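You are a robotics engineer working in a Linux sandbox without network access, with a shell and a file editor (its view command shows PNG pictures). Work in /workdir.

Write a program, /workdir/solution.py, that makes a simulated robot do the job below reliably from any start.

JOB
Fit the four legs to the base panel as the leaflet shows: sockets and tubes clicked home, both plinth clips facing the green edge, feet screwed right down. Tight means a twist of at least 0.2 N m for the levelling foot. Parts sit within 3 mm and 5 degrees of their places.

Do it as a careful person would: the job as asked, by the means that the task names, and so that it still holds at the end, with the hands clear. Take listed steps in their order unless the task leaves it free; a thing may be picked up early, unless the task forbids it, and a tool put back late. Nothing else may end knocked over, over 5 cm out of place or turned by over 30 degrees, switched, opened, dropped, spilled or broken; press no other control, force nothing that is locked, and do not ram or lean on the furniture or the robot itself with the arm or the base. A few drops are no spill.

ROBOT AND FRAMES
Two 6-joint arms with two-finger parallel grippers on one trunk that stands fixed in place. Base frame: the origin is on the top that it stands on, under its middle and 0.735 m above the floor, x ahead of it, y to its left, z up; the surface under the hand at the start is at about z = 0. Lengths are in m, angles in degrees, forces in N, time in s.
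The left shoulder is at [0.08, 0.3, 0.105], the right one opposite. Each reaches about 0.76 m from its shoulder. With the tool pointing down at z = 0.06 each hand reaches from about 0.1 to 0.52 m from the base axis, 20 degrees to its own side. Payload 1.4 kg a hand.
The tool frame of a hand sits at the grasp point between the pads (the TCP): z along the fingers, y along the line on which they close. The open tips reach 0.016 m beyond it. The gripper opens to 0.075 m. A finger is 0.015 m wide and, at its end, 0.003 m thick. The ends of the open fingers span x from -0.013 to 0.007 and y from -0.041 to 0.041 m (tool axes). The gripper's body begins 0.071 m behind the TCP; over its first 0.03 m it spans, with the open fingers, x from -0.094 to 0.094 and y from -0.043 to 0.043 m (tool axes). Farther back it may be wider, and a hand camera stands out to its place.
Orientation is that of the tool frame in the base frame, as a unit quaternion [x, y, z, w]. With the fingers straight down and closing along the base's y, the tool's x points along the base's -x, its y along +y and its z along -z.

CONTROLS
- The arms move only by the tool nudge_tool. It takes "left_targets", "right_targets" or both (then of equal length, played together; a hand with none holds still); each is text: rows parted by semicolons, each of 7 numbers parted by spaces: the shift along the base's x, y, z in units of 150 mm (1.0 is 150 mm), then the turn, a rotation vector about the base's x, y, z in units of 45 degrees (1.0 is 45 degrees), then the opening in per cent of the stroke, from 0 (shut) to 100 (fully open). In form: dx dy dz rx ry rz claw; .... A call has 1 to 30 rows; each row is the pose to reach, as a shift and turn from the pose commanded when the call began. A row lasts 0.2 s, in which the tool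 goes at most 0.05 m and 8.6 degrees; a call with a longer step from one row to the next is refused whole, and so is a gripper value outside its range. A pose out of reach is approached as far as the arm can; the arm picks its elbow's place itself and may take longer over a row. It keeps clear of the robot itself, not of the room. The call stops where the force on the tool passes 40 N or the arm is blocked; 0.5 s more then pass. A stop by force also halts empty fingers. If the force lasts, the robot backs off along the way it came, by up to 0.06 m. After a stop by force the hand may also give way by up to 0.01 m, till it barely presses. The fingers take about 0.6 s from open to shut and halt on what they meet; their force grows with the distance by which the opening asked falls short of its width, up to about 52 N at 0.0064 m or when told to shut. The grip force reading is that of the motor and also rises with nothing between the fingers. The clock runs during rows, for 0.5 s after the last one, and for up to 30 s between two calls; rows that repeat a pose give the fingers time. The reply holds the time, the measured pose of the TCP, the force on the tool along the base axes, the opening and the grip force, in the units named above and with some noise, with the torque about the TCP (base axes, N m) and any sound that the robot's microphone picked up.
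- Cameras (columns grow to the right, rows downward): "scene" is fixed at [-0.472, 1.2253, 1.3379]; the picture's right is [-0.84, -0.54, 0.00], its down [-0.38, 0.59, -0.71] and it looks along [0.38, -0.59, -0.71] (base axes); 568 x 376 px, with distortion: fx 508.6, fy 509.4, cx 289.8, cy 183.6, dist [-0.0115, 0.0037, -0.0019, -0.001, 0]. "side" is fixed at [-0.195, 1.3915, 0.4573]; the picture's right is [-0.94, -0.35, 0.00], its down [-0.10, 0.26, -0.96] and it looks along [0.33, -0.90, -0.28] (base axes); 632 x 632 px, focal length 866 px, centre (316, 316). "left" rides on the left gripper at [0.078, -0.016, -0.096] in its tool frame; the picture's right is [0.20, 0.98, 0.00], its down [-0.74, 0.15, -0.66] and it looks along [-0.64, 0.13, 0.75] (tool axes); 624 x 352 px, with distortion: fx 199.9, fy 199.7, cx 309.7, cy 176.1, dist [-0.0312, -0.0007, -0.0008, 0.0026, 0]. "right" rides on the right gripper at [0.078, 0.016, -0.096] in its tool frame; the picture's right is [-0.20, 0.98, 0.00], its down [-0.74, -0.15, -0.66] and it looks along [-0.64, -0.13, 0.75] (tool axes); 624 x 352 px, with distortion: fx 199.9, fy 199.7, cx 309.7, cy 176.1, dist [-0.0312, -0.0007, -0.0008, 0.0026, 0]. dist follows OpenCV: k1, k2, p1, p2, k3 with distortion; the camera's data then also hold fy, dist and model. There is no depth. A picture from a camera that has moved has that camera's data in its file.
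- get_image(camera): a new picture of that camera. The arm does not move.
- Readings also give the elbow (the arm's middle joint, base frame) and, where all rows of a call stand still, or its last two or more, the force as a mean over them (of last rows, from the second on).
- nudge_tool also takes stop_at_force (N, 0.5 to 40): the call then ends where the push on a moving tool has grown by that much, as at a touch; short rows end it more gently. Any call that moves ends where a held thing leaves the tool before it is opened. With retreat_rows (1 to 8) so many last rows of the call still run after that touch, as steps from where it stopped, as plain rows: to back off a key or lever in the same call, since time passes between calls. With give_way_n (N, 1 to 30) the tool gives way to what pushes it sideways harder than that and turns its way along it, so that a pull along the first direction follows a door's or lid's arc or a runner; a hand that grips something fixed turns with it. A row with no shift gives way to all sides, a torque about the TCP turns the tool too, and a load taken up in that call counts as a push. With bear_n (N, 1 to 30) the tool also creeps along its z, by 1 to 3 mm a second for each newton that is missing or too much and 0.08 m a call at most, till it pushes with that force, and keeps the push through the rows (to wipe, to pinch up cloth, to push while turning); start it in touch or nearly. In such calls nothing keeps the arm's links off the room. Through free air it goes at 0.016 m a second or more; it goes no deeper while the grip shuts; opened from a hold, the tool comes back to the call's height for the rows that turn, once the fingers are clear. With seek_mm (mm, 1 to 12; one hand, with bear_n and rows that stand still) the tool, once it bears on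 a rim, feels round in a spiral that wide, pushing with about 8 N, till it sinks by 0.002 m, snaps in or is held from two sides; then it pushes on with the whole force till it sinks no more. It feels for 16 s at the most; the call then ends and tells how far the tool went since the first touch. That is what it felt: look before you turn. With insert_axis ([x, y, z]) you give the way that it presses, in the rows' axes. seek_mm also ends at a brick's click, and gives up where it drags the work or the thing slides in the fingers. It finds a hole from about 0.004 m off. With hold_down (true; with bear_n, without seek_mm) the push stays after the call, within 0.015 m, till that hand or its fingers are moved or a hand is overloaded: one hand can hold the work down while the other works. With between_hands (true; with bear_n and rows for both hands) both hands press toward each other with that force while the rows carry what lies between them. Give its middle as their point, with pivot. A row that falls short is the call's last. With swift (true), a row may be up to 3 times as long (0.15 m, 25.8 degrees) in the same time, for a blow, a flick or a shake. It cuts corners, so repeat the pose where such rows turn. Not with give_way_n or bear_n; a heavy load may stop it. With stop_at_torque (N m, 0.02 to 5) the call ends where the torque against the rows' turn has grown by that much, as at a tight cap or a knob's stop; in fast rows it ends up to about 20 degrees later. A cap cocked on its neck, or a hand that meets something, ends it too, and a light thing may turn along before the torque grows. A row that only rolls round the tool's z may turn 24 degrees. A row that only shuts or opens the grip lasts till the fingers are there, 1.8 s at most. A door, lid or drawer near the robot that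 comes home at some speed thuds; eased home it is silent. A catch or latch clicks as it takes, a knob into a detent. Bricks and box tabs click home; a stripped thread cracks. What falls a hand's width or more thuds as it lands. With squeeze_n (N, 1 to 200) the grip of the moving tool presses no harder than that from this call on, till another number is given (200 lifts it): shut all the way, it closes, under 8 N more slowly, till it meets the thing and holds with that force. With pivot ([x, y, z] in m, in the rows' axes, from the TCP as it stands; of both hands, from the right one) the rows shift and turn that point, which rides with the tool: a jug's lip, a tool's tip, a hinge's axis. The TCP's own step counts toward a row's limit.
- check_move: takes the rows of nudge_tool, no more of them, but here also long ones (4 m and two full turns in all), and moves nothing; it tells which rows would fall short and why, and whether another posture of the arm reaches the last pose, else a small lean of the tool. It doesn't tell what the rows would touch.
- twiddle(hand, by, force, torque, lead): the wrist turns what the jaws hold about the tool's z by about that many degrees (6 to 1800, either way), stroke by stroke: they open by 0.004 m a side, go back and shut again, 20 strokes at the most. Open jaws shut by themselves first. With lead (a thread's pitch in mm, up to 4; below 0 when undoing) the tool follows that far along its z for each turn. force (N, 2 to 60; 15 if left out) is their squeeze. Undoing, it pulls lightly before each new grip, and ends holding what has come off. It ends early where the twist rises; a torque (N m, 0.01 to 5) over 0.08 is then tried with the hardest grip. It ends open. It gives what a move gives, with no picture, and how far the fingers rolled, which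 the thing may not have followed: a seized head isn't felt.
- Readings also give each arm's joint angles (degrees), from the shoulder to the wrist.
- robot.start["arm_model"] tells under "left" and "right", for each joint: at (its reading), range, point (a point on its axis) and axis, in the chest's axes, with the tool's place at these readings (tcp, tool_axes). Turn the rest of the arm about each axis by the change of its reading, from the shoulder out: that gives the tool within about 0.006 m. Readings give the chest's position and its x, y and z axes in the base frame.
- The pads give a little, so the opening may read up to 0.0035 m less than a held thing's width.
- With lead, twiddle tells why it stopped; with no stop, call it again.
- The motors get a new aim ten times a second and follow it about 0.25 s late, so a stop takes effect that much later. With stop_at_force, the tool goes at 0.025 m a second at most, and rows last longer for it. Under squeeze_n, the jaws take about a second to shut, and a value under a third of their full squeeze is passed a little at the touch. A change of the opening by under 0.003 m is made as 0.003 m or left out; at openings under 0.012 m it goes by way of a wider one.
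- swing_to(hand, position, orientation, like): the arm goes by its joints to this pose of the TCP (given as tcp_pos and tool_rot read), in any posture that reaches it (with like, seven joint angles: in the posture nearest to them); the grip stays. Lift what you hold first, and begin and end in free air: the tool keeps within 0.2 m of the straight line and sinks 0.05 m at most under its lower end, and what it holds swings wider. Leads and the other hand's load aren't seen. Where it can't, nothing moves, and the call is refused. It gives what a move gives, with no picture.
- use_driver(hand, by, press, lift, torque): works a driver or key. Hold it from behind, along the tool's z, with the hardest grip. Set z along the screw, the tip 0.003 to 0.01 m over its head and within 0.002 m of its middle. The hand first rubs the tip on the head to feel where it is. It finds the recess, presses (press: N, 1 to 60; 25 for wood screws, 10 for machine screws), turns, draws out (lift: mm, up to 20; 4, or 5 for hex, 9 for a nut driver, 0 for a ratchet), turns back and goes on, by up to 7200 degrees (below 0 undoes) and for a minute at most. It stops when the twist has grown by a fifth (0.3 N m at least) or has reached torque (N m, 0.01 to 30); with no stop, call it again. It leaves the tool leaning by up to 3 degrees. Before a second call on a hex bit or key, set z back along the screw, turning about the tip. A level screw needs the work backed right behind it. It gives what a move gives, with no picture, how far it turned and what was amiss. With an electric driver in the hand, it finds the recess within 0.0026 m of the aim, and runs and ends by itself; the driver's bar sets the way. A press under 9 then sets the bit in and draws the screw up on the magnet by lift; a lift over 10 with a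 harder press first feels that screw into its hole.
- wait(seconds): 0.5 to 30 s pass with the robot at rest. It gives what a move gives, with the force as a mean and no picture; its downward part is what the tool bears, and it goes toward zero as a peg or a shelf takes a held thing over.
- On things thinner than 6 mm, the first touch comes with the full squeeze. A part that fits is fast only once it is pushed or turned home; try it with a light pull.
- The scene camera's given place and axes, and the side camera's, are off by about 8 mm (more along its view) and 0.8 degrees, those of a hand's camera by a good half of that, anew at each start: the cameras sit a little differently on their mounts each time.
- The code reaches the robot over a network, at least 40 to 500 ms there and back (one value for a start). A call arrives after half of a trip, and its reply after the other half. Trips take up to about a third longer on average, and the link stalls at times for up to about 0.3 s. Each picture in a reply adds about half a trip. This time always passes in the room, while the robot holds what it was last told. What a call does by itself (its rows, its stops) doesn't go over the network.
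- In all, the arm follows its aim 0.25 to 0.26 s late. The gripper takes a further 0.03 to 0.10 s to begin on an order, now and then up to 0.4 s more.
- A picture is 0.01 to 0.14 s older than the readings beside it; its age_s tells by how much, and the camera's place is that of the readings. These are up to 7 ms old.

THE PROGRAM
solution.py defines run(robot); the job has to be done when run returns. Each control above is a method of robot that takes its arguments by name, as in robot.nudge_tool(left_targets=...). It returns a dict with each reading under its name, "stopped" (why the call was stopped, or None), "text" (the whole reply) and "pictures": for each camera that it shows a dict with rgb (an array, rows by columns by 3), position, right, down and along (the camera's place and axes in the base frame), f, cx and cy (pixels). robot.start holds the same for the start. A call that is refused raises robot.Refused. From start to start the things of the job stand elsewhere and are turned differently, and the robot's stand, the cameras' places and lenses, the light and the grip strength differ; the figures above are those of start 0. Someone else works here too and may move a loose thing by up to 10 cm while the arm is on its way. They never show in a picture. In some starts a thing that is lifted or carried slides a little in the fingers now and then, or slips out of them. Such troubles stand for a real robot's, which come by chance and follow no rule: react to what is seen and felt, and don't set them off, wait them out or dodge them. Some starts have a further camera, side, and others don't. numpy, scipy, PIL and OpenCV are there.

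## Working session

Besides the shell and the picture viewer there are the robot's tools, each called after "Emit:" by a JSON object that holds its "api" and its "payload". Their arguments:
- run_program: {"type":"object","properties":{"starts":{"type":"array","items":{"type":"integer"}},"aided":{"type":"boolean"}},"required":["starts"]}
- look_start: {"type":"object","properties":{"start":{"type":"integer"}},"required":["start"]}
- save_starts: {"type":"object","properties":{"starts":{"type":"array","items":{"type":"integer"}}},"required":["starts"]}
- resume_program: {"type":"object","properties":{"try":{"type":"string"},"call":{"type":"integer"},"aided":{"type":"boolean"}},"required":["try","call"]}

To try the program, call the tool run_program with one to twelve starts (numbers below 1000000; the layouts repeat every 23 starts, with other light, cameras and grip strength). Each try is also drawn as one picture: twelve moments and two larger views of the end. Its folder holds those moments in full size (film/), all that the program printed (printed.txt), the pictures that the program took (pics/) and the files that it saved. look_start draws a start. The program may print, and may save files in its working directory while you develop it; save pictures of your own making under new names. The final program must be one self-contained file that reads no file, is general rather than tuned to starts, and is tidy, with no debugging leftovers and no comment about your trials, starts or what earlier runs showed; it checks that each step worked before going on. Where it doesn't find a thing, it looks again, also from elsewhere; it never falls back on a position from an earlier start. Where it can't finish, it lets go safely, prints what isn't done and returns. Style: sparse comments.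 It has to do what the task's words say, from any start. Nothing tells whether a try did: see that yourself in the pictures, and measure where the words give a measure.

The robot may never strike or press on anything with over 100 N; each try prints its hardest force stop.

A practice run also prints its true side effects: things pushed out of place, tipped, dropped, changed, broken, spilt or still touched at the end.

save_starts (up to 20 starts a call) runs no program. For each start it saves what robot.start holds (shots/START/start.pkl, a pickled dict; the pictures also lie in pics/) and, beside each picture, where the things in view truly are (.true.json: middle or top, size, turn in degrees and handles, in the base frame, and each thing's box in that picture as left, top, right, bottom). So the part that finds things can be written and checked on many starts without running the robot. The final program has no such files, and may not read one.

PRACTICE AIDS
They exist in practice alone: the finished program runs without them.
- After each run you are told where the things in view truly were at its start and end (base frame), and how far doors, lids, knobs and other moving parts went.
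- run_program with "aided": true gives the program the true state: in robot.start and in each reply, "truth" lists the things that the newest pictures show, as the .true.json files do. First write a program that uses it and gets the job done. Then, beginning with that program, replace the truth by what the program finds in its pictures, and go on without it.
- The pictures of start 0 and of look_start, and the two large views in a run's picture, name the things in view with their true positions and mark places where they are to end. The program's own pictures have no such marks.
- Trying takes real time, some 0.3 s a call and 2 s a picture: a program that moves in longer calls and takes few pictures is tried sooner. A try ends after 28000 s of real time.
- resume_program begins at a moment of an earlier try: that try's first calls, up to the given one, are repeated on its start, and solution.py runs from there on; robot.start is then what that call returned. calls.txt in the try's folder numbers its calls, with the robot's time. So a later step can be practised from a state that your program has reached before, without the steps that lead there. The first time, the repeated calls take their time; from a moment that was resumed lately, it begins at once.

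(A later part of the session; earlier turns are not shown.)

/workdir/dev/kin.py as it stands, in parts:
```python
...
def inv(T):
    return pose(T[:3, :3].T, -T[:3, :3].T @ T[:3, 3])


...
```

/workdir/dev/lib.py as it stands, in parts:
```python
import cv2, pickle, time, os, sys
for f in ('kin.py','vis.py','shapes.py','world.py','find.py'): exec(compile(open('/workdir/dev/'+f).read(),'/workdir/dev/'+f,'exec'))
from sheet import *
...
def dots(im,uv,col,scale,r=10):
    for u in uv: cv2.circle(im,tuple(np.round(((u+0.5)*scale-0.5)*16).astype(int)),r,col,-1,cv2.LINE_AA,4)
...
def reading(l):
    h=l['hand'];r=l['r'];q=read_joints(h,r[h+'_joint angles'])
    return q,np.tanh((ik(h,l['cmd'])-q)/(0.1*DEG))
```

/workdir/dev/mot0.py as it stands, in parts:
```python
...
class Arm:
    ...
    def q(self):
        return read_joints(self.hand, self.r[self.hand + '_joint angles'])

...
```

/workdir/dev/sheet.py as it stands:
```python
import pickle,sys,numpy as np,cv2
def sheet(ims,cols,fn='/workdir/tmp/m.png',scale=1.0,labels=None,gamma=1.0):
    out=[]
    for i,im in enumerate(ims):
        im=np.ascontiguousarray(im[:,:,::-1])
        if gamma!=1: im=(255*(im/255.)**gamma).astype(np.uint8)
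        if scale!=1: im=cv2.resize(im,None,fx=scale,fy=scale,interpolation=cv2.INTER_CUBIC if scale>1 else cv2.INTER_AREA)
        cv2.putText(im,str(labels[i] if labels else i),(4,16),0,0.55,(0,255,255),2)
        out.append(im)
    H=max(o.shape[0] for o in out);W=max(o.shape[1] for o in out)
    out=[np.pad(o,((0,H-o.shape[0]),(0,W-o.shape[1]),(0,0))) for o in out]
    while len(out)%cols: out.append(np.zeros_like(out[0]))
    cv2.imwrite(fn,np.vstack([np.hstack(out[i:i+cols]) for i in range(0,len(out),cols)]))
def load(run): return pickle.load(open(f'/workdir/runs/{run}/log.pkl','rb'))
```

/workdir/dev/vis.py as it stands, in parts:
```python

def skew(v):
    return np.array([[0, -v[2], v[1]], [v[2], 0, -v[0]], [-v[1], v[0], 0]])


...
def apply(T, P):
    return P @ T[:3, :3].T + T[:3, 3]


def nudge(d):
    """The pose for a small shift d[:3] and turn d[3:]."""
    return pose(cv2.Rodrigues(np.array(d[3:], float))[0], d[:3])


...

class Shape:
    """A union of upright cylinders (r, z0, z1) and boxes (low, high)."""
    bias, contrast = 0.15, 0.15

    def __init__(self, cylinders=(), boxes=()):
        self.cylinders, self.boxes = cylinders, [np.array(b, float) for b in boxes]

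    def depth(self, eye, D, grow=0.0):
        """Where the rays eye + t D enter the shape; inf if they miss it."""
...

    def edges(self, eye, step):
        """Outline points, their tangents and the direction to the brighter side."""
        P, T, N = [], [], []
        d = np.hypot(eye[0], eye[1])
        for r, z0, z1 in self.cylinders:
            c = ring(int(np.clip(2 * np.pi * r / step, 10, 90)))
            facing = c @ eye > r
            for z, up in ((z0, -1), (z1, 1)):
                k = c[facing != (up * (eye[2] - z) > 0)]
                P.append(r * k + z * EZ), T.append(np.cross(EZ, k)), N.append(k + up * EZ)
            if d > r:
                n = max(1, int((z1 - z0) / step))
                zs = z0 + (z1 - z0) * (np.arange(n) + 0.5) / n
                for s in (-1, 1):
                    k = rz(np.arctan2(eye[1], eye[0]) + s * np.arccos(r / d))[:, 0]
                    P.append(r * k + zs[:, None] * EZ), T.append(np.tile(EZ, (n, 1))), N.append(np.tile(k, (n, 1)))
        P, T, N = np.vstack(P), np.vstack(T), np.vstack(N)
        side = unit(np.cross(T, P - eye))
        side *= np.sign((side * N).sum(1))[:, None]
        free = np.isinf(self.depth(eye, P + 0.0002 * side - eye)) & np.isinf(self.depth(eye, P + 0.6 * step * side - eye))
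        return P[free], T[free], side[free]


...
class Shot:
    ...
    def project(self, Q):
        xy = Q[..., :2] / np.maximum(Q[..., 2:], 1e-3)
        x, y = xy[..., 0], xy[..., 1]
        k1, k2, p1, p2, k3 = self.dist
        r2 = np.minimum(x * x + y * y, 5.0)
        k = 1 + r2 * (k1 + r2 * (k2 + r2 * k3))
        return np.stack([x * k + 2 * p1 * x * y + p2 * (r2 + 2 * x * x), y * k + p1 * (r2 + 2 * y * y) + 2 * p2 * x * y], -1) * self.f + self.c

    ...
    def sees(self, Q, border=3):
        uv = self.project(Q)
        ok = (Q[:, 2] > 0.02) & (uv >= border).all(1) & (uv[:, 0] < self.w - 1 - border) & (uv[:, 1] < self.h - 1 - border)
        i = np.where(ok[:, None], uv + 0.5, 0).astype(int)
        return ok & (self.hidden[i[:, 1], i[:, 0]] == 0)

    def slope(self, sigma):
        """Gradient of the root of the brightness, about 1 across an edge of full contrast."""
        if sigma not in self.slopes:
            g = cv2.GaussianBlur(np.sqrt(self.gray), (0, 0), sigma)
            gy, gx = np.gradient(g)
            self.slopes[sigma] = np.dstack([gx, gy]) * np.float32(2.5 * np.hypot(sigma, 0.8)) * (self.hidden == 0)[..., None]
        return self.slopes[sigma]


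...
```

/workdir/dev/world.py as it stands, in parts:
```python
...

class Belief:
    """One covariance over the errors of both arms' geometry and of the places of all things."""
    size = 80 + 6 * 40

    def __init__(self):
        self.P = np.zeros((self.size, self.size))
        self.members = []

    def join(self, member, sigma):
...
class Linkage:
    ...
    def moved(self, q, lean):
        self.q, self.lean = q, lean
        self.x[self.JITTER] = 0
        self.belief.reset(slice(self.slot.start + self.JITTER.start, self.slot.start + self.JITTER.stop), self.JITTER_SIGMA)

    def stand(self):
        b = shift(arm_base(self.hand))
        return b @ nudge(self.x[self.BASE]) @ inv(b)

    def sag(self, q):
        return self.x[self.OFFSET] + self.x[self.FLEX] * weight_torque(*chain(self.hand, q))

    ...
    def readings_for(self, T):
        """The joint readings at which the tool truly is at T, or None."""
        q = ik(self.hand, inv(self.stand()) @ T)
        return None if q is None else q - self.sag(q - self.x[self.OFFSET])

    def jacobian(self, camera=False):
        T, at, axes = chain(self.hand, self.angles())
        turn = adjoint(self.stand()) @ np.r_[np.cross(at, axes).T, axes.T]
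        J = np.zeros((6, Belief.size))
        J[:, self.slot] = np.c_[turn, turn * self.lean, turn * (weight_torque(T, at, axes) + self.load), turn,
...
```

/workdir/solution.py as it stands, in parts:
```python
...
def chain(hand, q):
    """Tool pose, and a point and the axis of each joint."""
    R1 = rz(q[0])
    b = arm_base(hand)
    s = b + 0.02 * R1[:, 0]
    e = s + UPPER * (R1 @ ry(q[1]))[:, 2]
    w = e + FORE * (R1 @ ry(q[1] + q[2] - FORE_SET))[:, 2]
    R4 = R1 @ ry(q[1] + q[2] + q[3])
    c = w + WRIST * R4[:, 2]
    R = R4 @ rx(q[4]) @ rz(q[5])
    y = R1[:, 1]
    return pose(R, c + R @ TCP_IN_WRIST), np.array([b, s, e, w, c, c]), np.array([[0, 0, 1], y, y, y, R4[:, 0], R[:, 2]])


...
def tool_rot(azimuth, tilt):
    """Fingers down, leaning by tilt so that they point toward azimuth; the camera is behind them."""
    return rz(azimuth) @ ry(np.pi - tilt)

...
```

View /workdir/tmp/m.png

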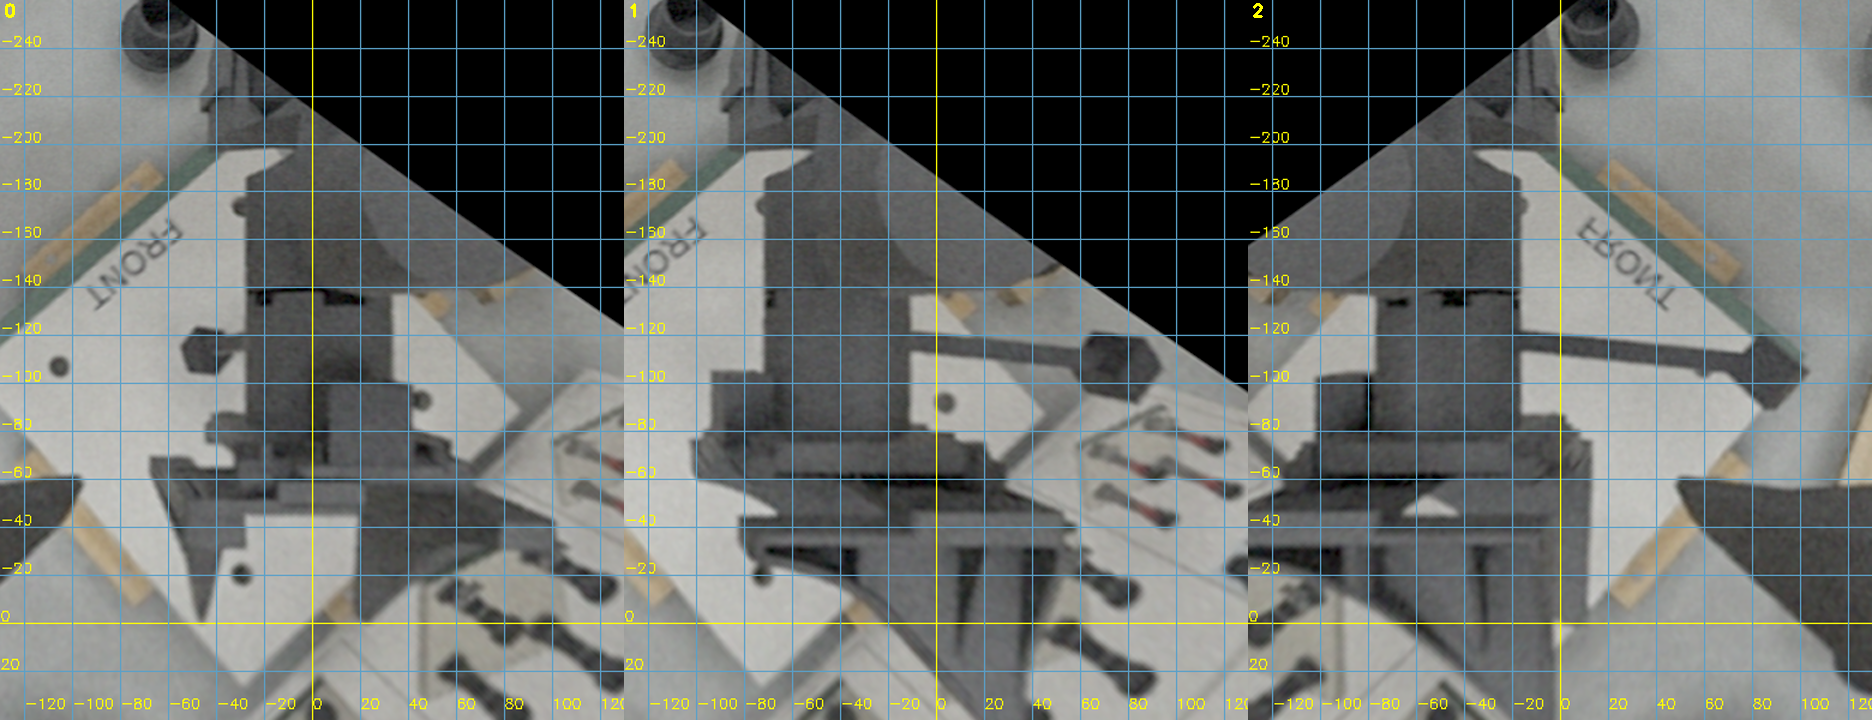

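```bash
cd /workdir/dev && export OMP_NUM_THREADS=1 OPENBLAS_NUM_THREADS=1 && cat > t9.py <<'E'
from t2 import *
HV,OV,M=pickle.load(open('/tmp/hand.pkl','rb'))
xs,ys,zs=np.arange(-.11,.02,.001),np.arange(-.002,.04,.001),np.arange(-.07,.025,.001)
V=np.stack(np.meshgrid(xs,ys,zs,indexing='ij'),-1).reshape(-1,3)
print([g for s,g in OV])
occ=np.ones(len(V),bool)
for side in (1,-1):
  for s,X,g in [(s,X,.075) for s,X in HV]+[(s,M,g) for s,g in OV]:
    P=V+[0,g/2,0];P[:,1]*=side;Q=apply(inv(X),P);s.hidden[:]=0;ok=s.sees(Q)
    uv=np.clip(s.project(Q)+.5,0,[623,351]).astype(int)
    br=cv2.erode((s.rgb.max(2)>0.62*np.percentile(s.rgb.max(2),80)).astype(np.uint8),np.ones((1,1) if X is M else (2,2)))
    occ&=~(ok&(br[uv[:,1],uv[:,0]]>0))
O=occ.reshape(len(xs),len(ys),len(zs))
for k in range(len(zs)-1,-1,-4):
    i,j=np.where(O[:,:,k])
    if len(i): print('z%4.0f x %4.0f..%3.0f'%(zs[k]*1e3,xs[i.min()]*1e3,xs[i.max()]*1e3),'ymax at x=5,0,-10,-20,-40,-60,-80:',[int(round(ys[np.where(O[int(round((x+110)))-0,:,k])[0].max()]*1e3)) if O[x+110,:,k].any() else -9 for x in (5,0,-10,-20,-40,-60,-80)])
sheet([OV[i][0].rgb for i in (4,1,3)],3,gamma=.6)
E
python3 t9.py && echo ok
```

```text
[0.0562, 0.0382, 0.0191, 0.0, 0.0749]
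z  16 x   -8..  1 ymax at x=5,0,-10,-20,-40,-60,-80: [-9, -9, -9, -9, -9, -9, -9]
z  12 x  -11..  5 ymax at x=5,0,-10,-20,-40,-60,-80: [2, 3, 4, -9, -9, -9, -9]
z   8 x  -16..  5 ymax at x=5,0,-10,-20,-40,-60,-80: [3, 4, 5, -9, -9, -9, -9]
z   4 x  -20..  5 ymax at x=5,0,-10,-20,-40,-60,-80: [2, 4, 6, -1, -9, -9, -9]
z   0 x  -24..  5 ymax at x=5,0,-10,-20,-40,-60,-80: [5, 5, 7, 0, -9, -9, -9]
z  -4 x  -29..  6 ymax at x=5,0,-10,-20,-40,-60,-80: [5, 6, 7, -1, -9, -9, -9]
z  -8 x  -31..  5 ymax at x=5,0,-10,-20,-40,-60,-80: [6, 7, 8, -1, -9, -9, -9]
z -12 x  -34..  6 ymax at x=5,0,-10,-20,-40,-60,-80: [7, 8, 9, -1, -9, -9, -9]
z -16 x  -33..  5 ymax at x=5,0,-10,-20,-40,-60,-80: [9, 10, 9, -1, -9, -9, -9]
z -20 x  -38..  6 ymax at x=5,0,-10,-20,-40,-60,-80: [12, 11, 13, -2, -9, -9, -9]
z -24 x  -43..  6 ymax at x=5,0,-10,-20,-40,-60,-80: [13, 13, 14, 14, -9, -9, -9]
z -28 x  -48..  7 ymax at x=5,0,-10,-20,-40,-60,-80: [14, 14, 15, 16, -9, -9, -9]
z -32 x  -42..  7 ymax at x=5,0,-10,-20,-40,-60,-80: [13, 17, 16, 17, 0, -9, -9]
z -36 x  -55..  6 ymax at x=5,0,-10,-20,-40,-60,-80: [17, 18, 19, 19, 19, -9, -9]
z -40 x  -42..  6 ymax at x=5,0,-10,-20,-40,-60,-80: [20, 19, 21, 20, 17, -9, -9]
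z -44 x  -88..  6 ymax at x=5,0,-10,-20,-40,-60,-80: [21, 21, 22, 22, 23, -9, 21]
z -48 x  -91..  7 ymax at x=5,0,-10,-20,-40,-60,-80: [22, 23, 23, 24, 25, 25, 26]
z -52 x  -94..  7 ymax at x=5,0,-10,-20,-40,-60,-80: [18, 25, 25, 26, 26, 26, 28]
z -56 x  -94..  7 ymax at x=5,0,-10,-20,-40,-60,-80: [23, 25, 26, 27, 28, 28, 29]
z -60 x  -94..  0 ymax at x=5,0,-10,-20,-40,-60,-80: [-9, 21, 25, 27, 29, 26, 23]
z -64 x  -93..-17 ymax at x=5,0,-10,-20,-40,-60,-80: [-9, -9, -9, 26, 30, 23, 14]
z -68 x  -92..-11 ymax at x=5,0,-10,-20,-40,-60,-80: [-9, -9, -9, -9, -9, 28, 9]
ok
```

View /workdir/tmp/m.png

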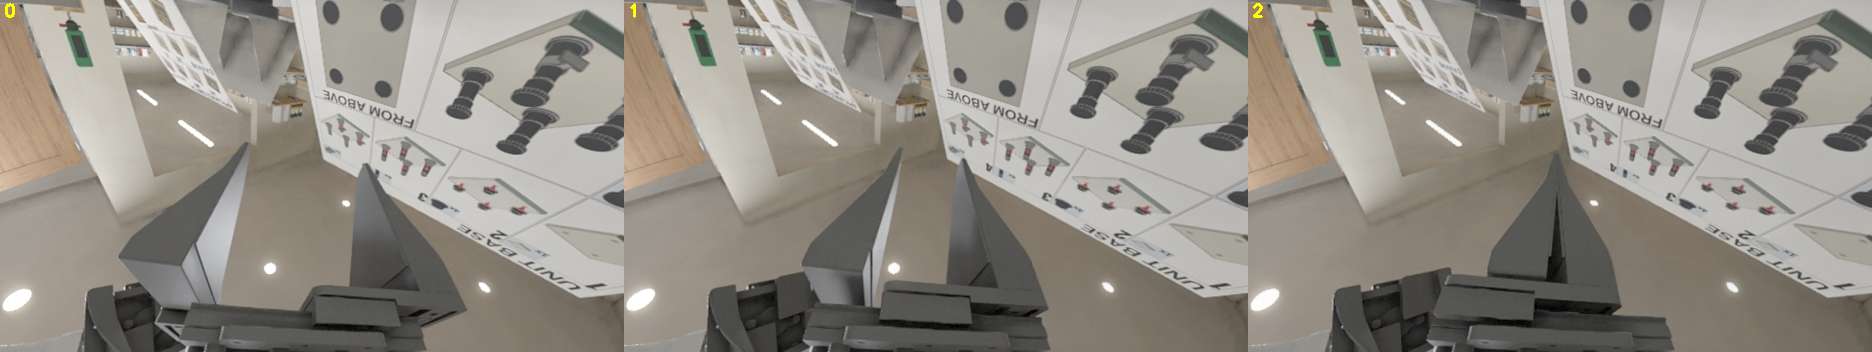

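```bash
cd /workdir/dev && export OMP_NUM_THREADS=1 OPENBLAS_NUM_THREADS=1 && cp kin.py kin_old.py && cat > kin.py <<'E'
import cv2
import numpy as np
from scipy.spatial.transform import Rotation as Rot

DEG = np.pi / 180
EX, EY, EZ = np.eye(3)


# Geometry

def spin(axis, a):
    R = np.zeros(np.shape(a) + (3, 3))
    i, j = (axis + 1) % 3, (axis + 2) % 3
    R[..., axis, axis] = 1
    R[..., i, i] = R[..., j, j] = np.cos(a)
    R[..., j, i], R[..., i, j] = np.sin(a), -np.sin(a)
    return R


def rx(a):
    return spin(0, a)


def ry(a):
    return spin(1, a)


def rz(a):
    return spin(2, a)


def pose(R, p=(0, 0, 0)):
    T = np.zeros(np.broadcast_shapes(np.shape(R)[:-2], np.shape(p)[:-1]) + (4, 4))
    T[..., :3, :3], T[..., :3, 3], T[..., 3, 3] = R, p, 1
    return T


def shift(p):
    return pose(np.eye(3), p)


def inv(T):
    return np.linalg.inv(T)


def apply(T, P):
    if T.ndim == 2:
        return P @ T[:3, :3].T + T[:3, 3]
    return P @ np.swapaxes(T[..., :3, :3], -1, -2) + T[..., None, :3, 3]


def unit(v):
    return v / np.maximum(np.linalg.norm(v, axis=-1, keepdims=True), 1e-12)


def nudge(d):
    """The pose for a small shift d[:3] and turn d[3:]."""
    return pose(cv2.Rodrigues(np.array(d[3:], float))[0], d[:3])


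def twist(T):
    return np.r_[T[:3, 3], Rot.from_matrix(T[:3, :3]).as_rotvec()]


def adjoint(T):
    x, y, z = T[:3, 3]
    A = np.zeros((6, 6))
    A[:3, :3] = A[3:, 3:] = T[:3, :3]
    A[:3, 3:] = np.array([[0, -z, y], [z, 0, -x], [-y, x, 0]]) @ T[:3, :3]
    return A


def ring(n):
    a = (np.arange(n) + 0.5) * 2 * np.pi / n
    return np.stack([np.cos(a), np.sin(a), np.zeros(n)], 1)


def wrap(a):
    return (a + np.pi) % (2 * np.pi) - np.pi


# Arm kinematics: yaw, shoulder, elbow, wrist pitch, wrist side, roll

UPPER, FORE, FORE_SET, WRIST = 0.264, 0.25224, 13.76 * DEG, 0.074
TCP_IN_WRIST = np.array([0.044, 0.0, 0.1663])
SIGN = {'left': -1.0, 'right': 1.0}
LOW = np.array([-145, -88, 24, -88, -88, -118]) * DEG
HIGH = np.array([145, 118, 175, 88, 88, 118]) * DEG


def arm_base(hand):
    return np.array([0.06, -0.3 * SIGN[hand], 0.105])


def chain(hand, q):
    """Tool pose, and a point and the axis of each joint."""
    q0, q1, q2, q3, q4, q5 = np.moveaxis(q, -1, 0)
    R1 = rz(q0)
    s = arm_base(hand) + 0.02 * R1[..., 0]
    e = s + UPPER * (R1 @ ry(q1))[..., 2]
    w = e + FORE * (R1 @ ry(q1 + q2 - FORE_SET))[..., 2]
    R4 = R1 @ ry(q1 + q2 + q3)
    c = w + WRIST * R4[..., 2]
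    R = R4 @ rx(q4) @ rz(q5)
    y = R1[..., 1]
    return (pose(R, c + R @ TCP_IN_WRIST), np.stack([0 * s + arm_base(hand), s, e, w, c, c], -2),
            np.stack([R1[..., 2], y, y, y, R4[..., 0], R[..., 2]], -2))


def fk(hand, q):
    return chain(hand, q)[0]


def ik(hand, T):
    """Joint angles for tool poses; NaN where out of reach."""
    R = T[..., :3, :3]
    c = T[..., :3, 3] - R @ TCP_IN_WRIST - arm_base(hand)
    q0 = np.arctan2(c[..., 1], c[..., 0])
    M = rz(-q0) @ R
    pitch = np.arctan2(M[..., 0, 2], M[..., 2, 2]) % (2 * np.pi)
    r = np.hypot(c[..., 0], c[..., 1]) - 0.02 - WRIST * np.sin(pitch)
    z = c[..., 2] - WRIST * np.cos(pitch)
    k = (r * r + z * z - UPPER ** 2 - FORE ** 2) / (2 * UPPER * FORE)
    bend = np.arccos(np.where(np.abs(k) <= 1, k, np.nan))
    q1 = np.arctan2(r, z) - np.arctan2(FORE * np.sin(bend), UPPER + FORE * np.cos(bend))
    q2 = bend + FORE_SET
    return np.stack([q0, q1, q2, pitch - q1 - q2, -np.arcsin(np.clip(M[..., 1, 2], -1, 1)), np.arctan2(M[..., 1, 0], M[..., 1, 1])], -1)


def margin(q):
    return np.nan_to_num(np.minimum(q - LOW, HIGH - q).min(-1), nan=-1.0)


def point_jacobian(hand, q, p):
    """How the point p of the hand shifts, and how the hand turns, with each joint."""
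    _, at, axes = chain(hand, q)
    return np.r_[np.cross(axes, p - at).T, axes.T]


def read_joints(hand, a):
    s = SIGN[hand]
    return np.array([s * a[0], a[1], a[3], a[4], s * (a[5] - 90), s * a[6]]) * DEG


def tool_rot(azimuth, tilt):
    """Fingers down, leaning by tilt so that they point toward azimuth; the camera is behind them."""
    return rz(azimuth) @ ry(np.pi - tilt)


def weight_torque(T, at, axes):
    spots = [(1.2, at[..., 1:3, :].mean(-2), 2), (0.9, at[..., 2:4, :].mean(-2), 3), (0.45, at[..., 3:5, :].mean(-2), 4),
             (0.35, at[..., 4, :], 5), (0.6, (T @ [-0.035, 0, -0.11, 1])[..., :3], 6)]
    torque = np.zeros(at.shape[:-1])
    for mass, p, n in spots:
        arm = p[..., None, :] - at
        torque[..., :n] += 9.81 * mass * (axes[..., 1] * arm[..., 0] - axes[..., 0] * arm[..., 1])[..., :n]
    return torque


def camera_mount(hand):
    s = SIGN[hand]
    along, right = unit(np.array([-0.6423, -0.133 * s, 0.7549])), np.array([-0.2028 * s, 0.9792, 0])
    right = unit(right - along * (along @ right))
    return pose(np.array([right, np.cross(along, right), along]).T, [0.0788, 0.0156 * s, -0.0961])


FINGER = [(0.016, -0.010, 0.005, 0.003), (0.008, -0.016, 0.006, 0.0045), (0.0, -0.023, 0.006, 0.006), (-0.012, -0.032, 0.006, 0.009),
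          (-0.024, -0.043, 0.007, 0.015), (-0.036, -0.055, 0.007, 0.02), (-0.046, -0.09, 0.007, 0.024), (-0.06, -0.094, 0.007, 0.028)]


def finger_points(opening, side):
    """Points on one finger; FINGER lists slices as (z, x from, x to, thickness)."""
    return np.array([[x, side * (opening / 2 + y), z] for z, x0, x1, thick in FINGER
                     for x in np.linspace(x0, x1, 2 + int((x1 - x0) / 0.02)) for y in (0, thick)])


def rail_points(opening):
    w = max(0.045, opening / 2 + 0.028)
    return np.array([[x, y, z] for x in (-0.094, -0.06, -0.025, 0.008) for y in np.linspace(-w, w, 5) for z in (-0.056, -0.08)])


def hand_balls(hand, opening):
    """Balls (x, y, z, radius) in the tool frame that stand for the hand."""
    s = SIGN[hand]
    skin = np.vstack([finger_points(opening, -1), finger_points(opening, 1), rail_points(opening)])
    return np.vstack([np.c_[skin, np.zeros(len(skin))], [[-0.044, 0, z, 0.033] for z in (-0.1, -0.13, -0.16)],
                      [[-0.078, 0, -0.092, 0.024], [0.081, 0.016 * s, -0.104, 0.022], [0.05, 0.012 * s, -0.11, 0.008], [0.02, 0.008 * s, -0.113, 0.008]]])
E
python3 - <<'E'
import re
s=open('vis.py').read()
a=s.index('def skew');b=s.index('class Shape')
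s='\n\n# Shapes and pictures\n\n'+s[b:]
s=s.replace('''    def edges(self, eye, step):
        """Outline''','''    def distance(self, P):
        """Signed distance of points to the shape."""
        r = np.hypot(P[..., 0], P[..., 1])
        sides = [np.stack([r - radius, np.maximum(z0 - P[..., 2], P[..., 2] - z1)], -1) for radius, z0, z1 in self.cylinders]
        sides += [np.maximum(lo - P, P - hi) for lo, hi in self.boxes]
        return np.min([np.linalg.norm(np.maximum(d, 0), axis=-1) + np.minimum(d.max(-1), 0) for d in sides], 0)

    def edges(self, eye, step):
        """Outline''')
s=s.replace('''    def slope(self, sigma):''','''    def hide(self, Q, pixels):
        """Mask the convex hull of points in the camera's frame."""
        hull = [cv2.convexHull(self.project(Q[Q[:, 2] > 0.01]).astype(np.int32))]
        cv2.fillPoly(self.hidden, hull, 1)
        cv2.polylines(self.hidden, hull, True, 1, 2 * pixels)

    def slope(self, sigma):''')
open('vis.py','w').write(s)
s=open('world.py').read()
s='\n\n# What is known of the arms and the parts\n\n'+s[s.index('class Belief'):]
s=s.replace('''        q = ik(self.hand, inv(self.stand()) @ T)
        return None if q is None else q - self.sag(q - self.x[self.OFFSET])''','''        q = ik(self.hand, inv(self.stand()) @ T)
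        return q - self.sag(q - self.x[self.OFFSET])

    def frames(self, q):
        """The true tool pose and joint places for the readings q."""
        T, at, _ = chain(self.hand, q + self.sag(q))
        return self.stand() @ T, apply(self.stand(), at)''').replace(' is at T, or None."""',' is at T."""')
open('world.py','w').write(s)
E
sed -i 's/gap(/twist(/g' t2.py
cat > t10.py <<'E'
from t5 import *
L,B,links,shots,things=pickle.load(open('/tmp/ref4.pkl','rb'));panel=things[0]
ims=[]
def board(u0,v0,v1,h,lean):
    return np.array([[u0,v0,-.018],[u0,v1,-.018],[u0+h*np.tan(lean*DEG),v1,h-.018],[u0+h*np.tan(lean*DEG),v0,h-.018]])
for i in (4,7,6,15,2,16):
    s=shots[i];s.hidden[:]=0
    M=inv(s.link.mount)
    for P in (finger_points(.075,1),finger_points(.075,-1),rail_points(.075)): s.hide(apply(M,P),2)
    im=s.rgb.copy();cv2.drawContours(im,cv2.findContours(s.hidden,cv2.RETR_LIST,1)[0],-1,(0,255,0))
    for b in (board(.158,-.18,.24,.29,20),board(.158,-.96,-.55,.29,20)):
      for a,c in zip(b,np.roll(b,1,0)):
        Q=apply(inv(s.C)@panel.T,a+(c-a)*np.linspace(0,1,40)[:,None]);Q=Q[Q[:,2]>.05];dots(im,s.project(Q),(255,0,0),1,20)
    ims.append(im)
sheet(ims,3)
E
python3 t10.py && echo ok
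```

```text
ok
```

View /workdir/tmp/m.png

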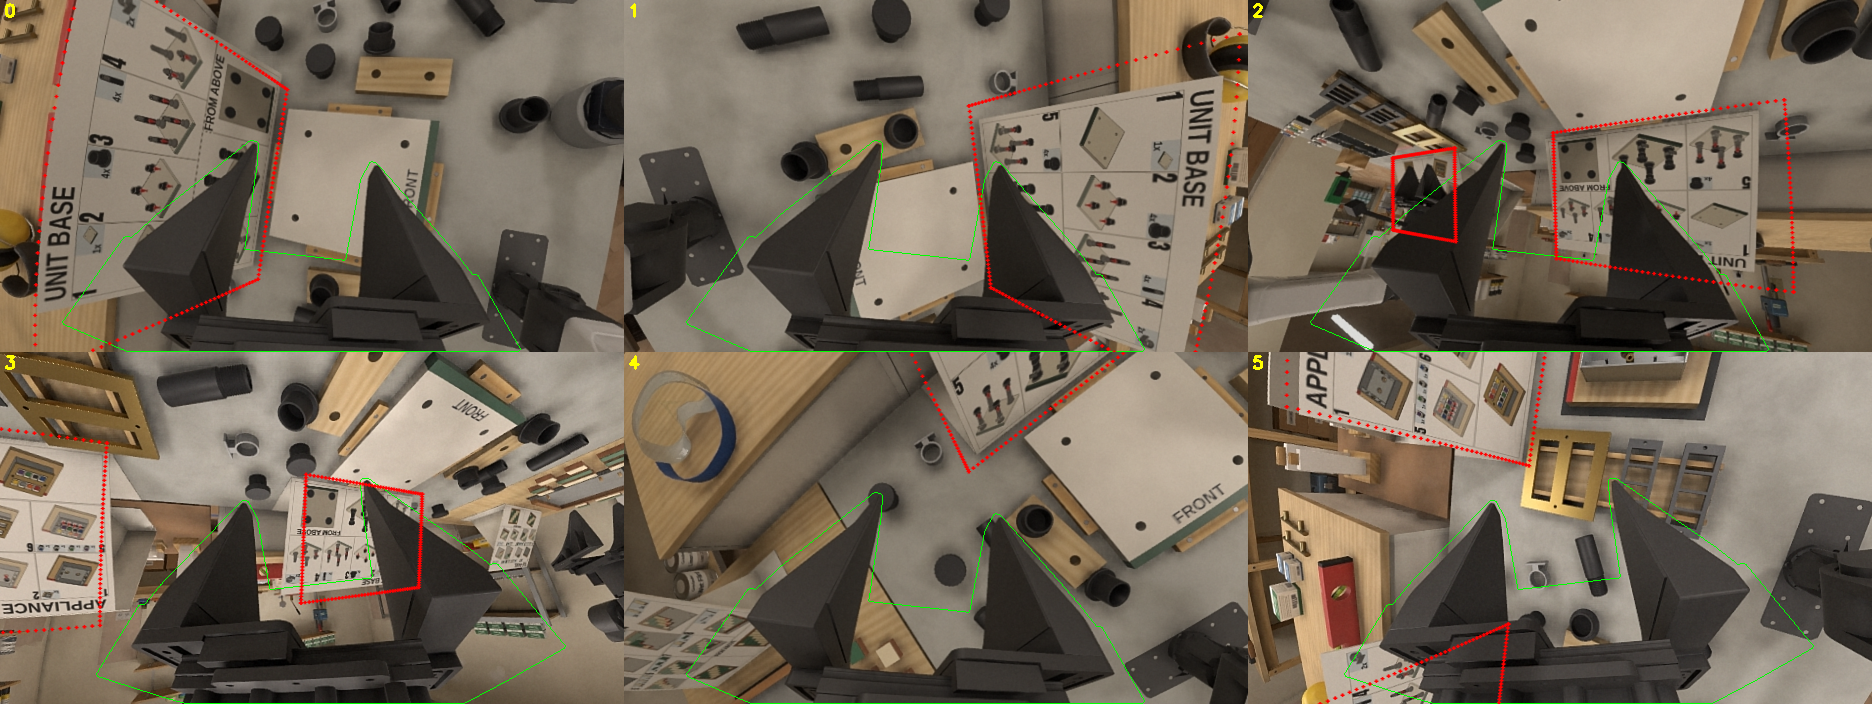

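```bash
cd /workdir/dev && export OMP_NUM_THREADS=1 OPENBLAS_NUM_THREADS=1 && python3 - <<'E'
from lib import *
for h in SIGN:
  D=[];E=[]
  for n in (0,4,7):
    for l in load('008_start%d'%n):
      if l['kind']=='pic' and l['hand']==h:
        p=l['pic'];C=pose(np.array([p[k] for k in('right','down','along')]).T,p['position']);q=reading(l)[0]
        D.append(ik(h,C@inv(camera_mount(h)))-q);E.append(twist(inv(fk(h,q)@camera_mount(h))@C))
  print((np.mean(D,0)/DEG),np.std(D,0)/DEG,np.mean(E,0)*1e3,np.std(E,0)*1e3)
L=load('007_start3')
for l in L:
    if l['kind']=='pic' and l['tag'] in('press','free') and l['hand']=='right':
        h='right';r=l['r'];q=read_joints(h,r[h+'_joint angles']);qc=ik(h,l['cmd']);J=point_jacobian(h,q,fk(h,q)[:3,3])
        print(((qc-q)/DEG).round(1),r[h+'_force'],(-J.T@np.r_[r[h+'_force'],r[h+'_torque']]/np.array([80,80,80,10,10,10])/DEG).round(1))
E
```

```text
[ 0.075  0.127 -0.222  0.246 -0.035  0.137] [0.206 0.16  0.179 0.158 0.076 0.222] [-0.607  0.663 -0.106 -1.111  0.441  0.378] [0.552 0.567 0.344 1.41  0.96  1.194]
[-0.093  0.088 -0.019  0.047  0.027 -0.099] [0.235 0.245 0.278 0.253 0.086 0.316] [ 0.677  0.318  0.505 -1.307 -0.457  0.362] [1.038 0.976 0.547 1.259 1.505 0.899]
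[-0.4  0.9  0.1 -0.   0.3 -0.2] [0.1, 0.0, 0.5] [0.  0.1 0.1 0.1 0.1 0. ]
[-0.4  1.3 -0.   0.2  0.2 -0.2] [-0.4, -1.2, 2.0] [ 0.2  0.7  0.3  0.1 -0.5 -0. ]
[-0.4  1.1  0.1  0.1  0.2 -0.3] [0.1, 1.4, 0.5] [-0.4  0.2  0.3  1.5  1.1 -0.3]
[-0.4  1.2  0.3 -0.1  0.2 -0.3] [-0.5, 1.4, 0.8] [-0.5  0.3  0.3  1.1  1.4 -0.4]
[-0.3  1.5  0.3  0.   0.2 -0.3] [-0.2, 0.2, 2.2] [-0.1  0.8  0.5  1.3  0.3 -0.1]
[-0.4  2.   0.6  0.5  0.2 -0.3] [-0.9, -0.1, 3.4] [-0.2  1.1  0.7  1.2  0.4 -0.2]
[-0.3  2.2  0.7  2.4  0.2 -0.3] [0.4, 0.3, 3.5] [0.  1.3 1.  3.3 0.  0. ]
[-0.3  2.4  1.2  3.4  0.2 -0.3] [-0.6, 0.4, 4.6] [-0.3  1.7  1.2  3.6  0.7 -0.1]
[-0.3  2.8  1.3  4.4  0.2 -0.3] [-1.0, 0.1, 5.1] [-0.3  1.9  1.2  3.6  1.  -0.5]
[-0.3  3.3  1.5  5.2  0.2 -0.3] [0.6, 0.6, 5.6] [-0.   2.2  1.7  6.  -0.   0. ]
[-0.3  4.   1.8  4.8  0.1 -0.3] [-0.2, 0.9, 11.0] [-0.3  3.7  2.5  5.7  0.9 -0.7]
[-0.3  4.8  2.3  3.5  0.1 -0.3] [-3.1, -2.0, 16.3] [-0.3  5.2  2.9  4.1  1.2 -0.7]
[-0.3  5.7  2.8  2.1  0.1 -0.3] [-4.4, -3.0, 17.9] [-0.3  5.4  2.7  1.2  1.3 -0.9]
[-0.3  6.7  3.2  0.8  0.2 -0.4] [-5.1, -3.2, 23.2] [-0.5  7.   3.5  1.6  1.8 -1.3]
```

```bash
cd /workdir/dev && export OMP_NUM_THREADS=1 OPENBLAS_NUM_THREADS=1 && python3 - <<'E'
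from lib import *
for l in load('008_start0')+load('005_start0')[:30]:
      if l['kind']=='pic' and l['hand']=='left':
        h='left';r=l['r']
        p=l['pic'];C=pose(np.array([p[k] for k in('right','down','along')]).T,p['position']);q=reading(l)[0]
        T=pose(Rot.from_quat(r[h+'_tool_rot']).as_matrix(),r[h+'_tcp_pos'])
        print(((ik(h,C@inv(camera_mount(h)))-q)/DEG).round(2),((ik(h,l['cmd'])-q)/DEG).round(1),(twist(inv(T)@C@inv(camera_mount(h)))*1e3).round(1),(twist(inv(T)@fk(h,q))*1e3).round(1))
E
```

```text
[ 0.21  0.33 -0.43  0.21 -0.18  0.21] [ 0.1 -0.9  0.4 -0.4  1.  -0.3] [-1.1 -1.6 -0.3  0.9 -2.1  1.3] [ 0.4 -0.2  0.2  0.3  1.5  1.6]
[ 0.34  0.35 -0.37  0.36 -0.17  0.44] [ 0.  -0.6  0.8 -0.1  0.6 -0.1] [-1.6 -1.3 -0.6  0.2 -2.8  0.1] [ 0.1 -0.3  0.1  1.1  1.2  0.7]
[ 0.31  0.4  -0.71  0.63 -0.06  0.34] [-0.   0.6 -0.6 -0.6  0.5 -0.1] [-1.7 -0.9 -1.1 -1.  -4.2 -0.4] [-0.   0.1  0.2 -0.1 -1.3  0.9]
[ 0.34  0.32 -0.44  0.49 -0.12  0.41] [-0.1 -0.7  1.1 -0.3  0.2 -0.1] [-1.4 -0.7 -1.  -2.3 -2.4  0.2] [ 0.1  0.1  0.  -1.2  1.2  1.5]
[ 0.38  0.2  -0.36  0.59  0.02  0.44] [-0.3  0.8 -1.   0.  -0.1  0.1] [-1.4 -0.1 -1.4 -1.5 -1.6 -2.3] [ 0.  -0.  -0.   0.4  0.2 -0.2]
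[ 0.32  0.08 -0.27  0.53  0.04  0.3 ] [ 0.  -0.9  0.4  0.1 -0.5  0.3] [-0.8  0.1 -1.  -0.6  0.2 -3.5] [-0.1 -0.   0.6  0.4  0.8 -0.9]
[ 0.03  0.06 -0.15  0.25  0.   -0.  ] [-0.4 -0.5  0.5 -0.5 -0.7  0.4] [ 0.1  0.2 -0.3 -0.1  0.8  1.1] [-0.3  0.   0.2  0.2 -2.   1.7]
[ 0.02 -0.21  0.14  0.07  0.02  0.02] [ 0.2  0.6  0.1  0.5 -1.   0.5] [ 0.  -1.4  0.1  3.4  0.3  1.2] [-0.2 -0.3  0.4  3.2  0.5  1.2]
[-0.02  0.3  -0.39  0.09 -0.18  0.07] [ 0.2 -0.6  0.5  0.5  0.5 -0.4] [-0.9  0.4 -0.2 -1.3 -0.  -0.1] [ 0.5 -0.1  0.2  1.7 -0.  -1.5]
[-0.01  0.23 -0.27  0.06 -0.14 -0.02] [ 0.4 -0.1  0.5 -0.5 -0.1  0.4] [-0.7  0.3 -0.3 -1.6 -0.4 -0.4] [ 0.3 -0.1 -0.   0.9 -0.6 -0.3]
[-0.17  0.07  0.   -0.08 -0.08 -0.14] [ 0.6 -0.1  0.5 -0.1  0.2  0.7] [-0.2  0.3  0.2 -0.2  1.4  1. ] [ 0.2 -0.  -0.  -0.1  1.2  0.7]
[ 0.15  0.33 -0.53  0.24 -0.2   0.2 ] [ 0.1  0.6 -1.1 -0.1  0.9 -0.4] [-1.1 -1.7 -0.8  1.6 -3.5  0.3] [-0.1 -0.1 -0.   0.5  0.4 -0.9]
[ 0.29  0.42 -0.49  0.32 -0.2   0.32] [-0.3 -0.7  0.5 -0.1  0.5 -0.6] [-1.3 -1.3 -0.8  0.1 -4.6  0.6] [ 0.2  0.3  0.   0.3 -0.3  1.6]
[ 0.41  0.33 -0.43  0.54 -0.12  0.6 ] [-0.5 -0.6  0.5 -0.8  0.2 -0.5] [-1.5 -0.8 -1.3 -1.6 -3.2 -0.3] [-0.2 -0.1 -0.  -0.2  0.1 -0.3]
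[ 0.36  0.19 -0.36  0.55 -0.03  0.41] [ 0.1  0.8 -1.1  0.1 -0.2 -0.1] [-1.5 -0.2 -1.1 -0.8 -1.7 -2. ] [ 0.   0.   0.3  0.5  0.9 -0.2]
```

```bash
cd /workdir/dev && cat > arm.py <<'E'


# Moving an arm

STIFFNESS = np.array([80, 80, 80, 10, 10, 10.0])
STROKE = 0.075
SUBSETS = [[j for j in range(6) if n >> j & 1] for n in range(1, 64)]


class Halted(Exception):
    """A step did not work out."""


class Arm(Linkage):
    def __init__(self, robot, hand, belief):
        super().__init__(hand, belief)
        self.robot, self.opening, self.squeeze, self.held, self.heard = robot, STROKE, None, None, ''
        self.q = read_joints(hand, robot.start[hand + '_joint angles'])
        self.aim, self.in_step = self.q, False
        self.take(robot.start)

    def take(self, reply):
        q = read_joints(self.hand, reply[self.hand + '_joint angles'])
        T = fk(self.hand, q)
        J = point_jacobian(self.hand, q, T[:3, 3])[:3]
        q = q + J.T @ np.linalg.solve(J @ J.T + 0.25 ** 2 * np.eye(3), reply[self.hand + '_tcp_pos'] - T[:3, 3])
        step = q - self.q
        self.drift = np.abs(step).max()
        self.moved(q, np.where(np.abs(step) > 2 * DEG, np.tanh((self.aim - q) / (0.1 * DEG)),
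                               np.clip(self.lean + (np.abs(step) > 0.1 * DEG) * step / (0.15 * DEG), -1, 1)))
        self.force = np.array(reply.get(self.hand + '_mean force', reply[self.hand + '_force']), float)
        self.torque = np.array(reply[self.hand + '_torque'], float)
        self.width = reply[self.hand + '_finger_gap']
        self.heard += reply['text'] if self.aim is not None else ''
        self.reply = reply

    def wait(self, seconds=0.5):
        self.take(self.robot.wait(seconds=seconds))

    def swing(self, q):
        """Go by an absolute order, which also tells exactly what the arm is aiming at."""
        T = fk(self.hand, q)
        reply = self.robot.swing_to(hand=self.hand, position=T[:3, 3].tolist(), orientation=Rot.from_matrix(T[:3, :3]).as_quat().tolist())
        self.aim, self.in_step = q, not reply['stopped']
        self.take(reply)

    def play(self, aims, openings=None, **options):
        """One row for each of these joint aims; False if the arm was stopped on the way."""
        openings = [self.opening] * len(aims) if openings is None else openings
        if self.squeeze:
            options['squeeze_n'], self.squeeze = self.squeeze, None
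        for i in range(0, len(aims), 30):
            T0, T = fk(self.hand, self.aim), fk(self.hand, np.array(aims[i:i + 30]))
            rows = np.c_[(T[:, :3, 3] - T0[:3, 3]) / 0.15, Rot.from_matrix(T[:, :3, :3] @ T0[:3, :3].T).as_rotvec(degrees=True) / 45,
                         np.clip(np.array(openings[i:i + 30]) / STROKE * 100, 0, 100)]
            reply = self.robot.nudge_tool(**{self.hand + '_targets': '; '.join(' '.join('%.5f' % v for v in r) for r in rows)}, **options)
            self.aim, self.opening = aims[i + len(T) - 1], openings[i + len(T) - 1]
            self.take(reply)
            if reply['stopped'] or 'out of reach' in reply['text']:
                note('stopped', self.hand, reply['stopped'], [t for t in reply['text'].split('\n') if 'reach' in t])
                self.aim, self.in_step = self.q, False
                return False
        return True

    def rows(self, aims, speed=1.0, start=None):
        """Rows along straight joint paths through the aims."""
        rows, q = [], self.aim if start is None else start
        for goal in aims:
            T = fk(self.hand, np.linspace(q, goal, 41))
            turn = Rot.from_matrix(T[1:, :3, :3] @ np.swapaxes(T[:-1, :3, :3], 1, 2)).magnitude()
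            most = max(np.linalg.norm(np.diff(T[:, :3, 3], axis=0), axis=1).max() / 0.048, turn.max() / (8.4 * DEG))
            rows += list(np.linspace(q, goal, 1 + max(1, int(np.ceil(40 * most / speed))))[1:])
            q = goal
        return rows

    def friction(self, q):
        """How far each joint comes to rest behind its aim."""
        weight = np.abs(weight_torque(*chain(self.hand, q)))
        return (np.array([0.27, 0.25, 0.3, 0.6, 0.6, 0.6]) + np.array([0, 0.11, 0.12, 0.45, 0, 0]) * weight) * DEG

    def lead(self, path):
        """Aims that make the joints pass along the path in spite of friction."""
        steps = np.diff([self.q, *path], axis=0)
        return [np.clip(q + self.friction(q) * np.tanh(d / (0.4 * DEG)), LOW - DEG, HIGH + DEG) for q, d in zip(path, steps)]

    def follow(self, path, speed=1.0, **options):
        rows = self.rows(self.lead(path), speed)
        return self.play(rows + rows[-1:], **options)

    def grip(self, opening, squeeze=None):
        self.squeeze = squeeze
        return self.play([self.aim] * 2, [opening] * 2)

    def line(self, start, end, step=0.015):
        """Joint path along the straight line between two true tool poses."""
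        d = twist(inv(start) @ end)
        n = int(np.ceil(max(np.linalg.norm(d[:3]) / step, np.linalg.norm(d[3:]) / (8 * DEG), 1)))
        return self.readings_for(np.array([start @ nudge(d * k / n) for k in range(1, n + 1)]))

    def align(self, error, tries=14):
        """Correct with the few joints that do it best, until error() gives a weighted error below 1."""
        for _ in range(tries):
            e, J = error()
            note('align', e.round(1), ((self.aim - self.q) / DEG).round(1))
            if np.abs(e).max() < 1:
                return True
            options = []
            for joints in SUBSETS:
                A = J[:, joints]
                d = np.linalg.solve(A.T @ A + np.eye(len(joints)) / (4 * DEG) ** 2, A.T @ e)
                options.append((((e - A @ d) ** 2).sum() + ((A * 0.17 * DEG) ** 2).sum() + ((d / (4 * DEG)) ** 2).sum(), joints, d))
            _, joints, d = min(options, key=lambda o: o[0])
            lag, band = self.aim - self.q, self.friction(self.q)
            aim = self.q + np.clip(lag, -0.5 * band, 0.5 * band)
            aim[joints] = self.q[joints] + d + np.sign(d) * np.clip(np.sign(d) * lag[joints], band[joints], 2.2 * band[joints])
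            if margin(aim) < -DEG or not self.play(self.rows([aim]) + [aim]):
                break
        return False

    def pushing(self, q, point, force, torque=(0, 0, 0)):
        """The aim at which the joints, standing at q, press with this force at the point."""
        J = point_jacobian(self.hand, q + self.sag(q), apply(inv(self.stand()), point))
        return q + J.T @ np.r_[force, torque] / STIFFNESS

    def look(self):
        for _ in range(3):
            self.wait()
            if self.drift < 0.17 * DEG:
                break
        shot = Shot(self.robot.get_image(camera=self.hand)['pictures'][self.hand])
        shot.arm, shot.joints = self, (self.q, self.lean)
        unsure = np.sqrt(np.diag(self.belief.P)[self.slot][self.MOUNT][:3].max())
        for P in (finger_points(self.width, -1), finger_points(self.width, 1), rail_points(self.width) - [0, 0, 0.008]):
            shot.hide(apply(inv(self.mount), P), int(2 + 2500 * unsure))
        return shot
E
cat > room.py <<'E'


# Keeping clear

LEAFLET = Shape(boxes=[([0, -0.205, -0.02], [0.1, 0.215, 0.305]), ([0, -1.0, -0.02], [0.1, -0.54, 0.33])])
LEAFLET_ON_PANEL = pose(ry(20 * DEG), [0.162, 0, -PANEL_TOP])
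SURROUNDINGS = Shape(boxes=[([-0.165, -0.155, -0.1], [0.16, 0.155, 0]), ([0.37, -2, -0.1], [1, 2, 0.22]),
                            ([-0.2, -1.2, -0.1], [0.16, -0.64, 0.05]), ([-0.3, 0.8, -0.1], [0.4, 1.3, 0.3])])
MAST = Shape([(0.055, -0.1, 0.7)])
SHOULDER = Shape([(0.055, -0.11, 0.06)], [([-0.037, -0.102, -0.11], [0.037, 0.102, -0.085])])


def link_balls(at):
    """Balls along the upper arm, the forearm and the wrist."""
    s, e, w, c = (at[..., i:i + 1, :] for i in range(1, 5))
    t = np.linspace(0.25, 1, 4)[:, None]
    return np.concatenate([s + t * (e - s), e + t * (w - e), c], -2)


def part_balls(kind):
    shape = SHAPES[kind]
    P = [r * ring(10) + z * EZ for r, z0, z1 in shape.cylinders for z in np.linspace(z0, z1, 2 + int((z1 - z0) / 0.025))]
    P += [np.array(np.meshgrid(*box.T)).reshape(3, -1).T for box in shape.boxes]
    return np.c_[np.vstack(P), np.zeros(len(np.vstack(P)))]


class Room:
    def __init__(self, arms):
        self.arms, self.panel, self.parts = arms, None, []
        self.litter = np.ones(GRID.shape[:2], np.float32)

    def clearance(self, arm, Q, opening, load=None, skip=(), resting=False):
        """Least distance of the hand and forearm from anything for each row of joints; load is (kind, pose in the hand)."""
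        T, at = arm.frames(np.asarray(Q))
        balls = hand_balls(arm.hand, opening)
        if load:
            carried = part_balls(load[0])
            balls = np.vstack([balls, np.c_[apply(load[1], carried[:, :3]), carried[:, 3]]])
        P = np.concatenate([link_balls(at)[:, 4:], apply(T, balls[:, :3])], 1)
        radius = np.r_[[0.04] * 5, balls[:, 3]]
        cell = np.clip(((P[..., :2] - GRID[0, 0]) / CELL + 0.5).astype(int), 0, np.array(GRID.shape[:2]) - 1)
        D = np.minimum(P[..., 2], np.hypot(self.litter[cell[..., 0], cell[..., 1]], np.maximum(P[..., 2] - 0.019, 0)))
        things = [(MAST, np.eye(4))] + [(SHOULDER, shift(arm_base(hand))) for hand in SIGN]
        if self.panel:
            things += [(SURROUNDINGS, self.panel.T), (LEAFLET, self.panel.T @ LEAFLET_ON_PANEL)]
        for shape, U in things:
            D = np.minimum(D, shape.distance(apply(inv(U), P)))
        if resting and load:
            D[:, -len(carried):] = 1
        for part in self.parts:
            if part not in skip and part is not arm.held:
                U = part.pose
                near = ((P - U[:3, 3]) ** 2).sum(2) < 0.13 ** 2
                D[near] = np.minimum(D[near], part.shape.distance(apply(inv(U), P[near])))
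        least = (D - radius).min(1)
        other = next(a for a in self.arms if a is not arm)
        U, joints = other.frames(other.q)
        centres = np.vstack([link_balls(joints), apply(U, np.array([[-0.04, 0, -0.11], [-0.03, 0, -0.04], [0.05, 0, -0.1], [0, 0, 0]]))])
        few = np.r_[np.arange(5), np.arange(5, P.shape[1], 5), np.flatnonzero(radius > 0.02)]
        least = np.minimum(least, (np.linalg.norm(P[:, few, None] - centres, axis=3).min(2) - radius[few]).min(1) - 0.085)
        own = np.linalg.norm(P[:, few[few >= 5], None] - link_balls(at)[:, None, :4], axis=3).min(2) - radius[few[few >= 5]]
        return np.minimum(least, own.min(1) - 0.045)

    def route(self, arm, goal, rng, start=None, opening=None, room=0.02):
        """Joint waypoints to the goal that keep clear of everything, or None."""
        start = arm.q if start is None else start
        load = arm.held and (arm.held.kind, arm.held.T)
        opening = max(arm.width, arm.opening) if opening is None else opening
        ends = self.clearance(arm, [start, goal], opening, load)

        def free(a, b):
            n = 2 + int(np.abs((b - a) * [0.5, 0.5, 0.45, 0.25, 0.2, 0.12]).sum() / 0.025)
            Q = np.linspace(a, b, n + 1)
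            tcp = fk(arm.hand, Q)[:, :3, 3]
            need = np.min([c - 0.002 + 0.25 * np.linalg.norm(tcp - fk(arm.hand, q)[:3, 3], axis=1) for c, q in zip(ends, (start, goal))], 0)
            return all((self.clearance(arm, Q[k], opening, load) > np.minimum(need[k], room)).all() for k in (slice(2, None, 4), slice(None)) if len(Q[k]))

        def raised(q, by):
            return np.clip(q - by * np.array([0, 1, 0.3, -0.3, 0, 0]), LOW + 3 * DEG, HIGH - 3 * DEG)

        if free(start, goal):
            return [goal]
        for by in np.array([8, 16, 25, 36, 50]) * DEG:
            for path in ([raised((start + goal) / 2, by)], [raised(start, by)], [raised(goal, by)], [raised(start, by), raised(goal, by)]):
                if all(free(a, b) for a, b in zip([start, *path], [*path, goal])):
                    return [*path, goal]
        trees = [[[start]], [[goal]]]
        for i in range(300):
            via = np.clip(raised(start + rng.uniform(-0.1, 1.1) * (goal - start), rng.uniform(0, 45) * DEG) + rng.normal(0, 18 * DEG, 6),
                          LOW + 4 * DEG, HIGH - 4 * DEG)
            if self.clearance(arm, [via], opening, load)[0] < room:
                continue
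            linked = []
            for tree in trees:
                near = [p for p in [tree[0], min(tree, key=lambda p: np.abs(p[-1] - via).sum())] if free(p[-1], via)]
                if near:
                    tree.append(near[0] + [via])
                    linked.append(tree[-1])
            if len(linked) == 2:
                return linked[0][1:] + linked[1][-2::-1]
        return None
E
```

```text
(no output)
```

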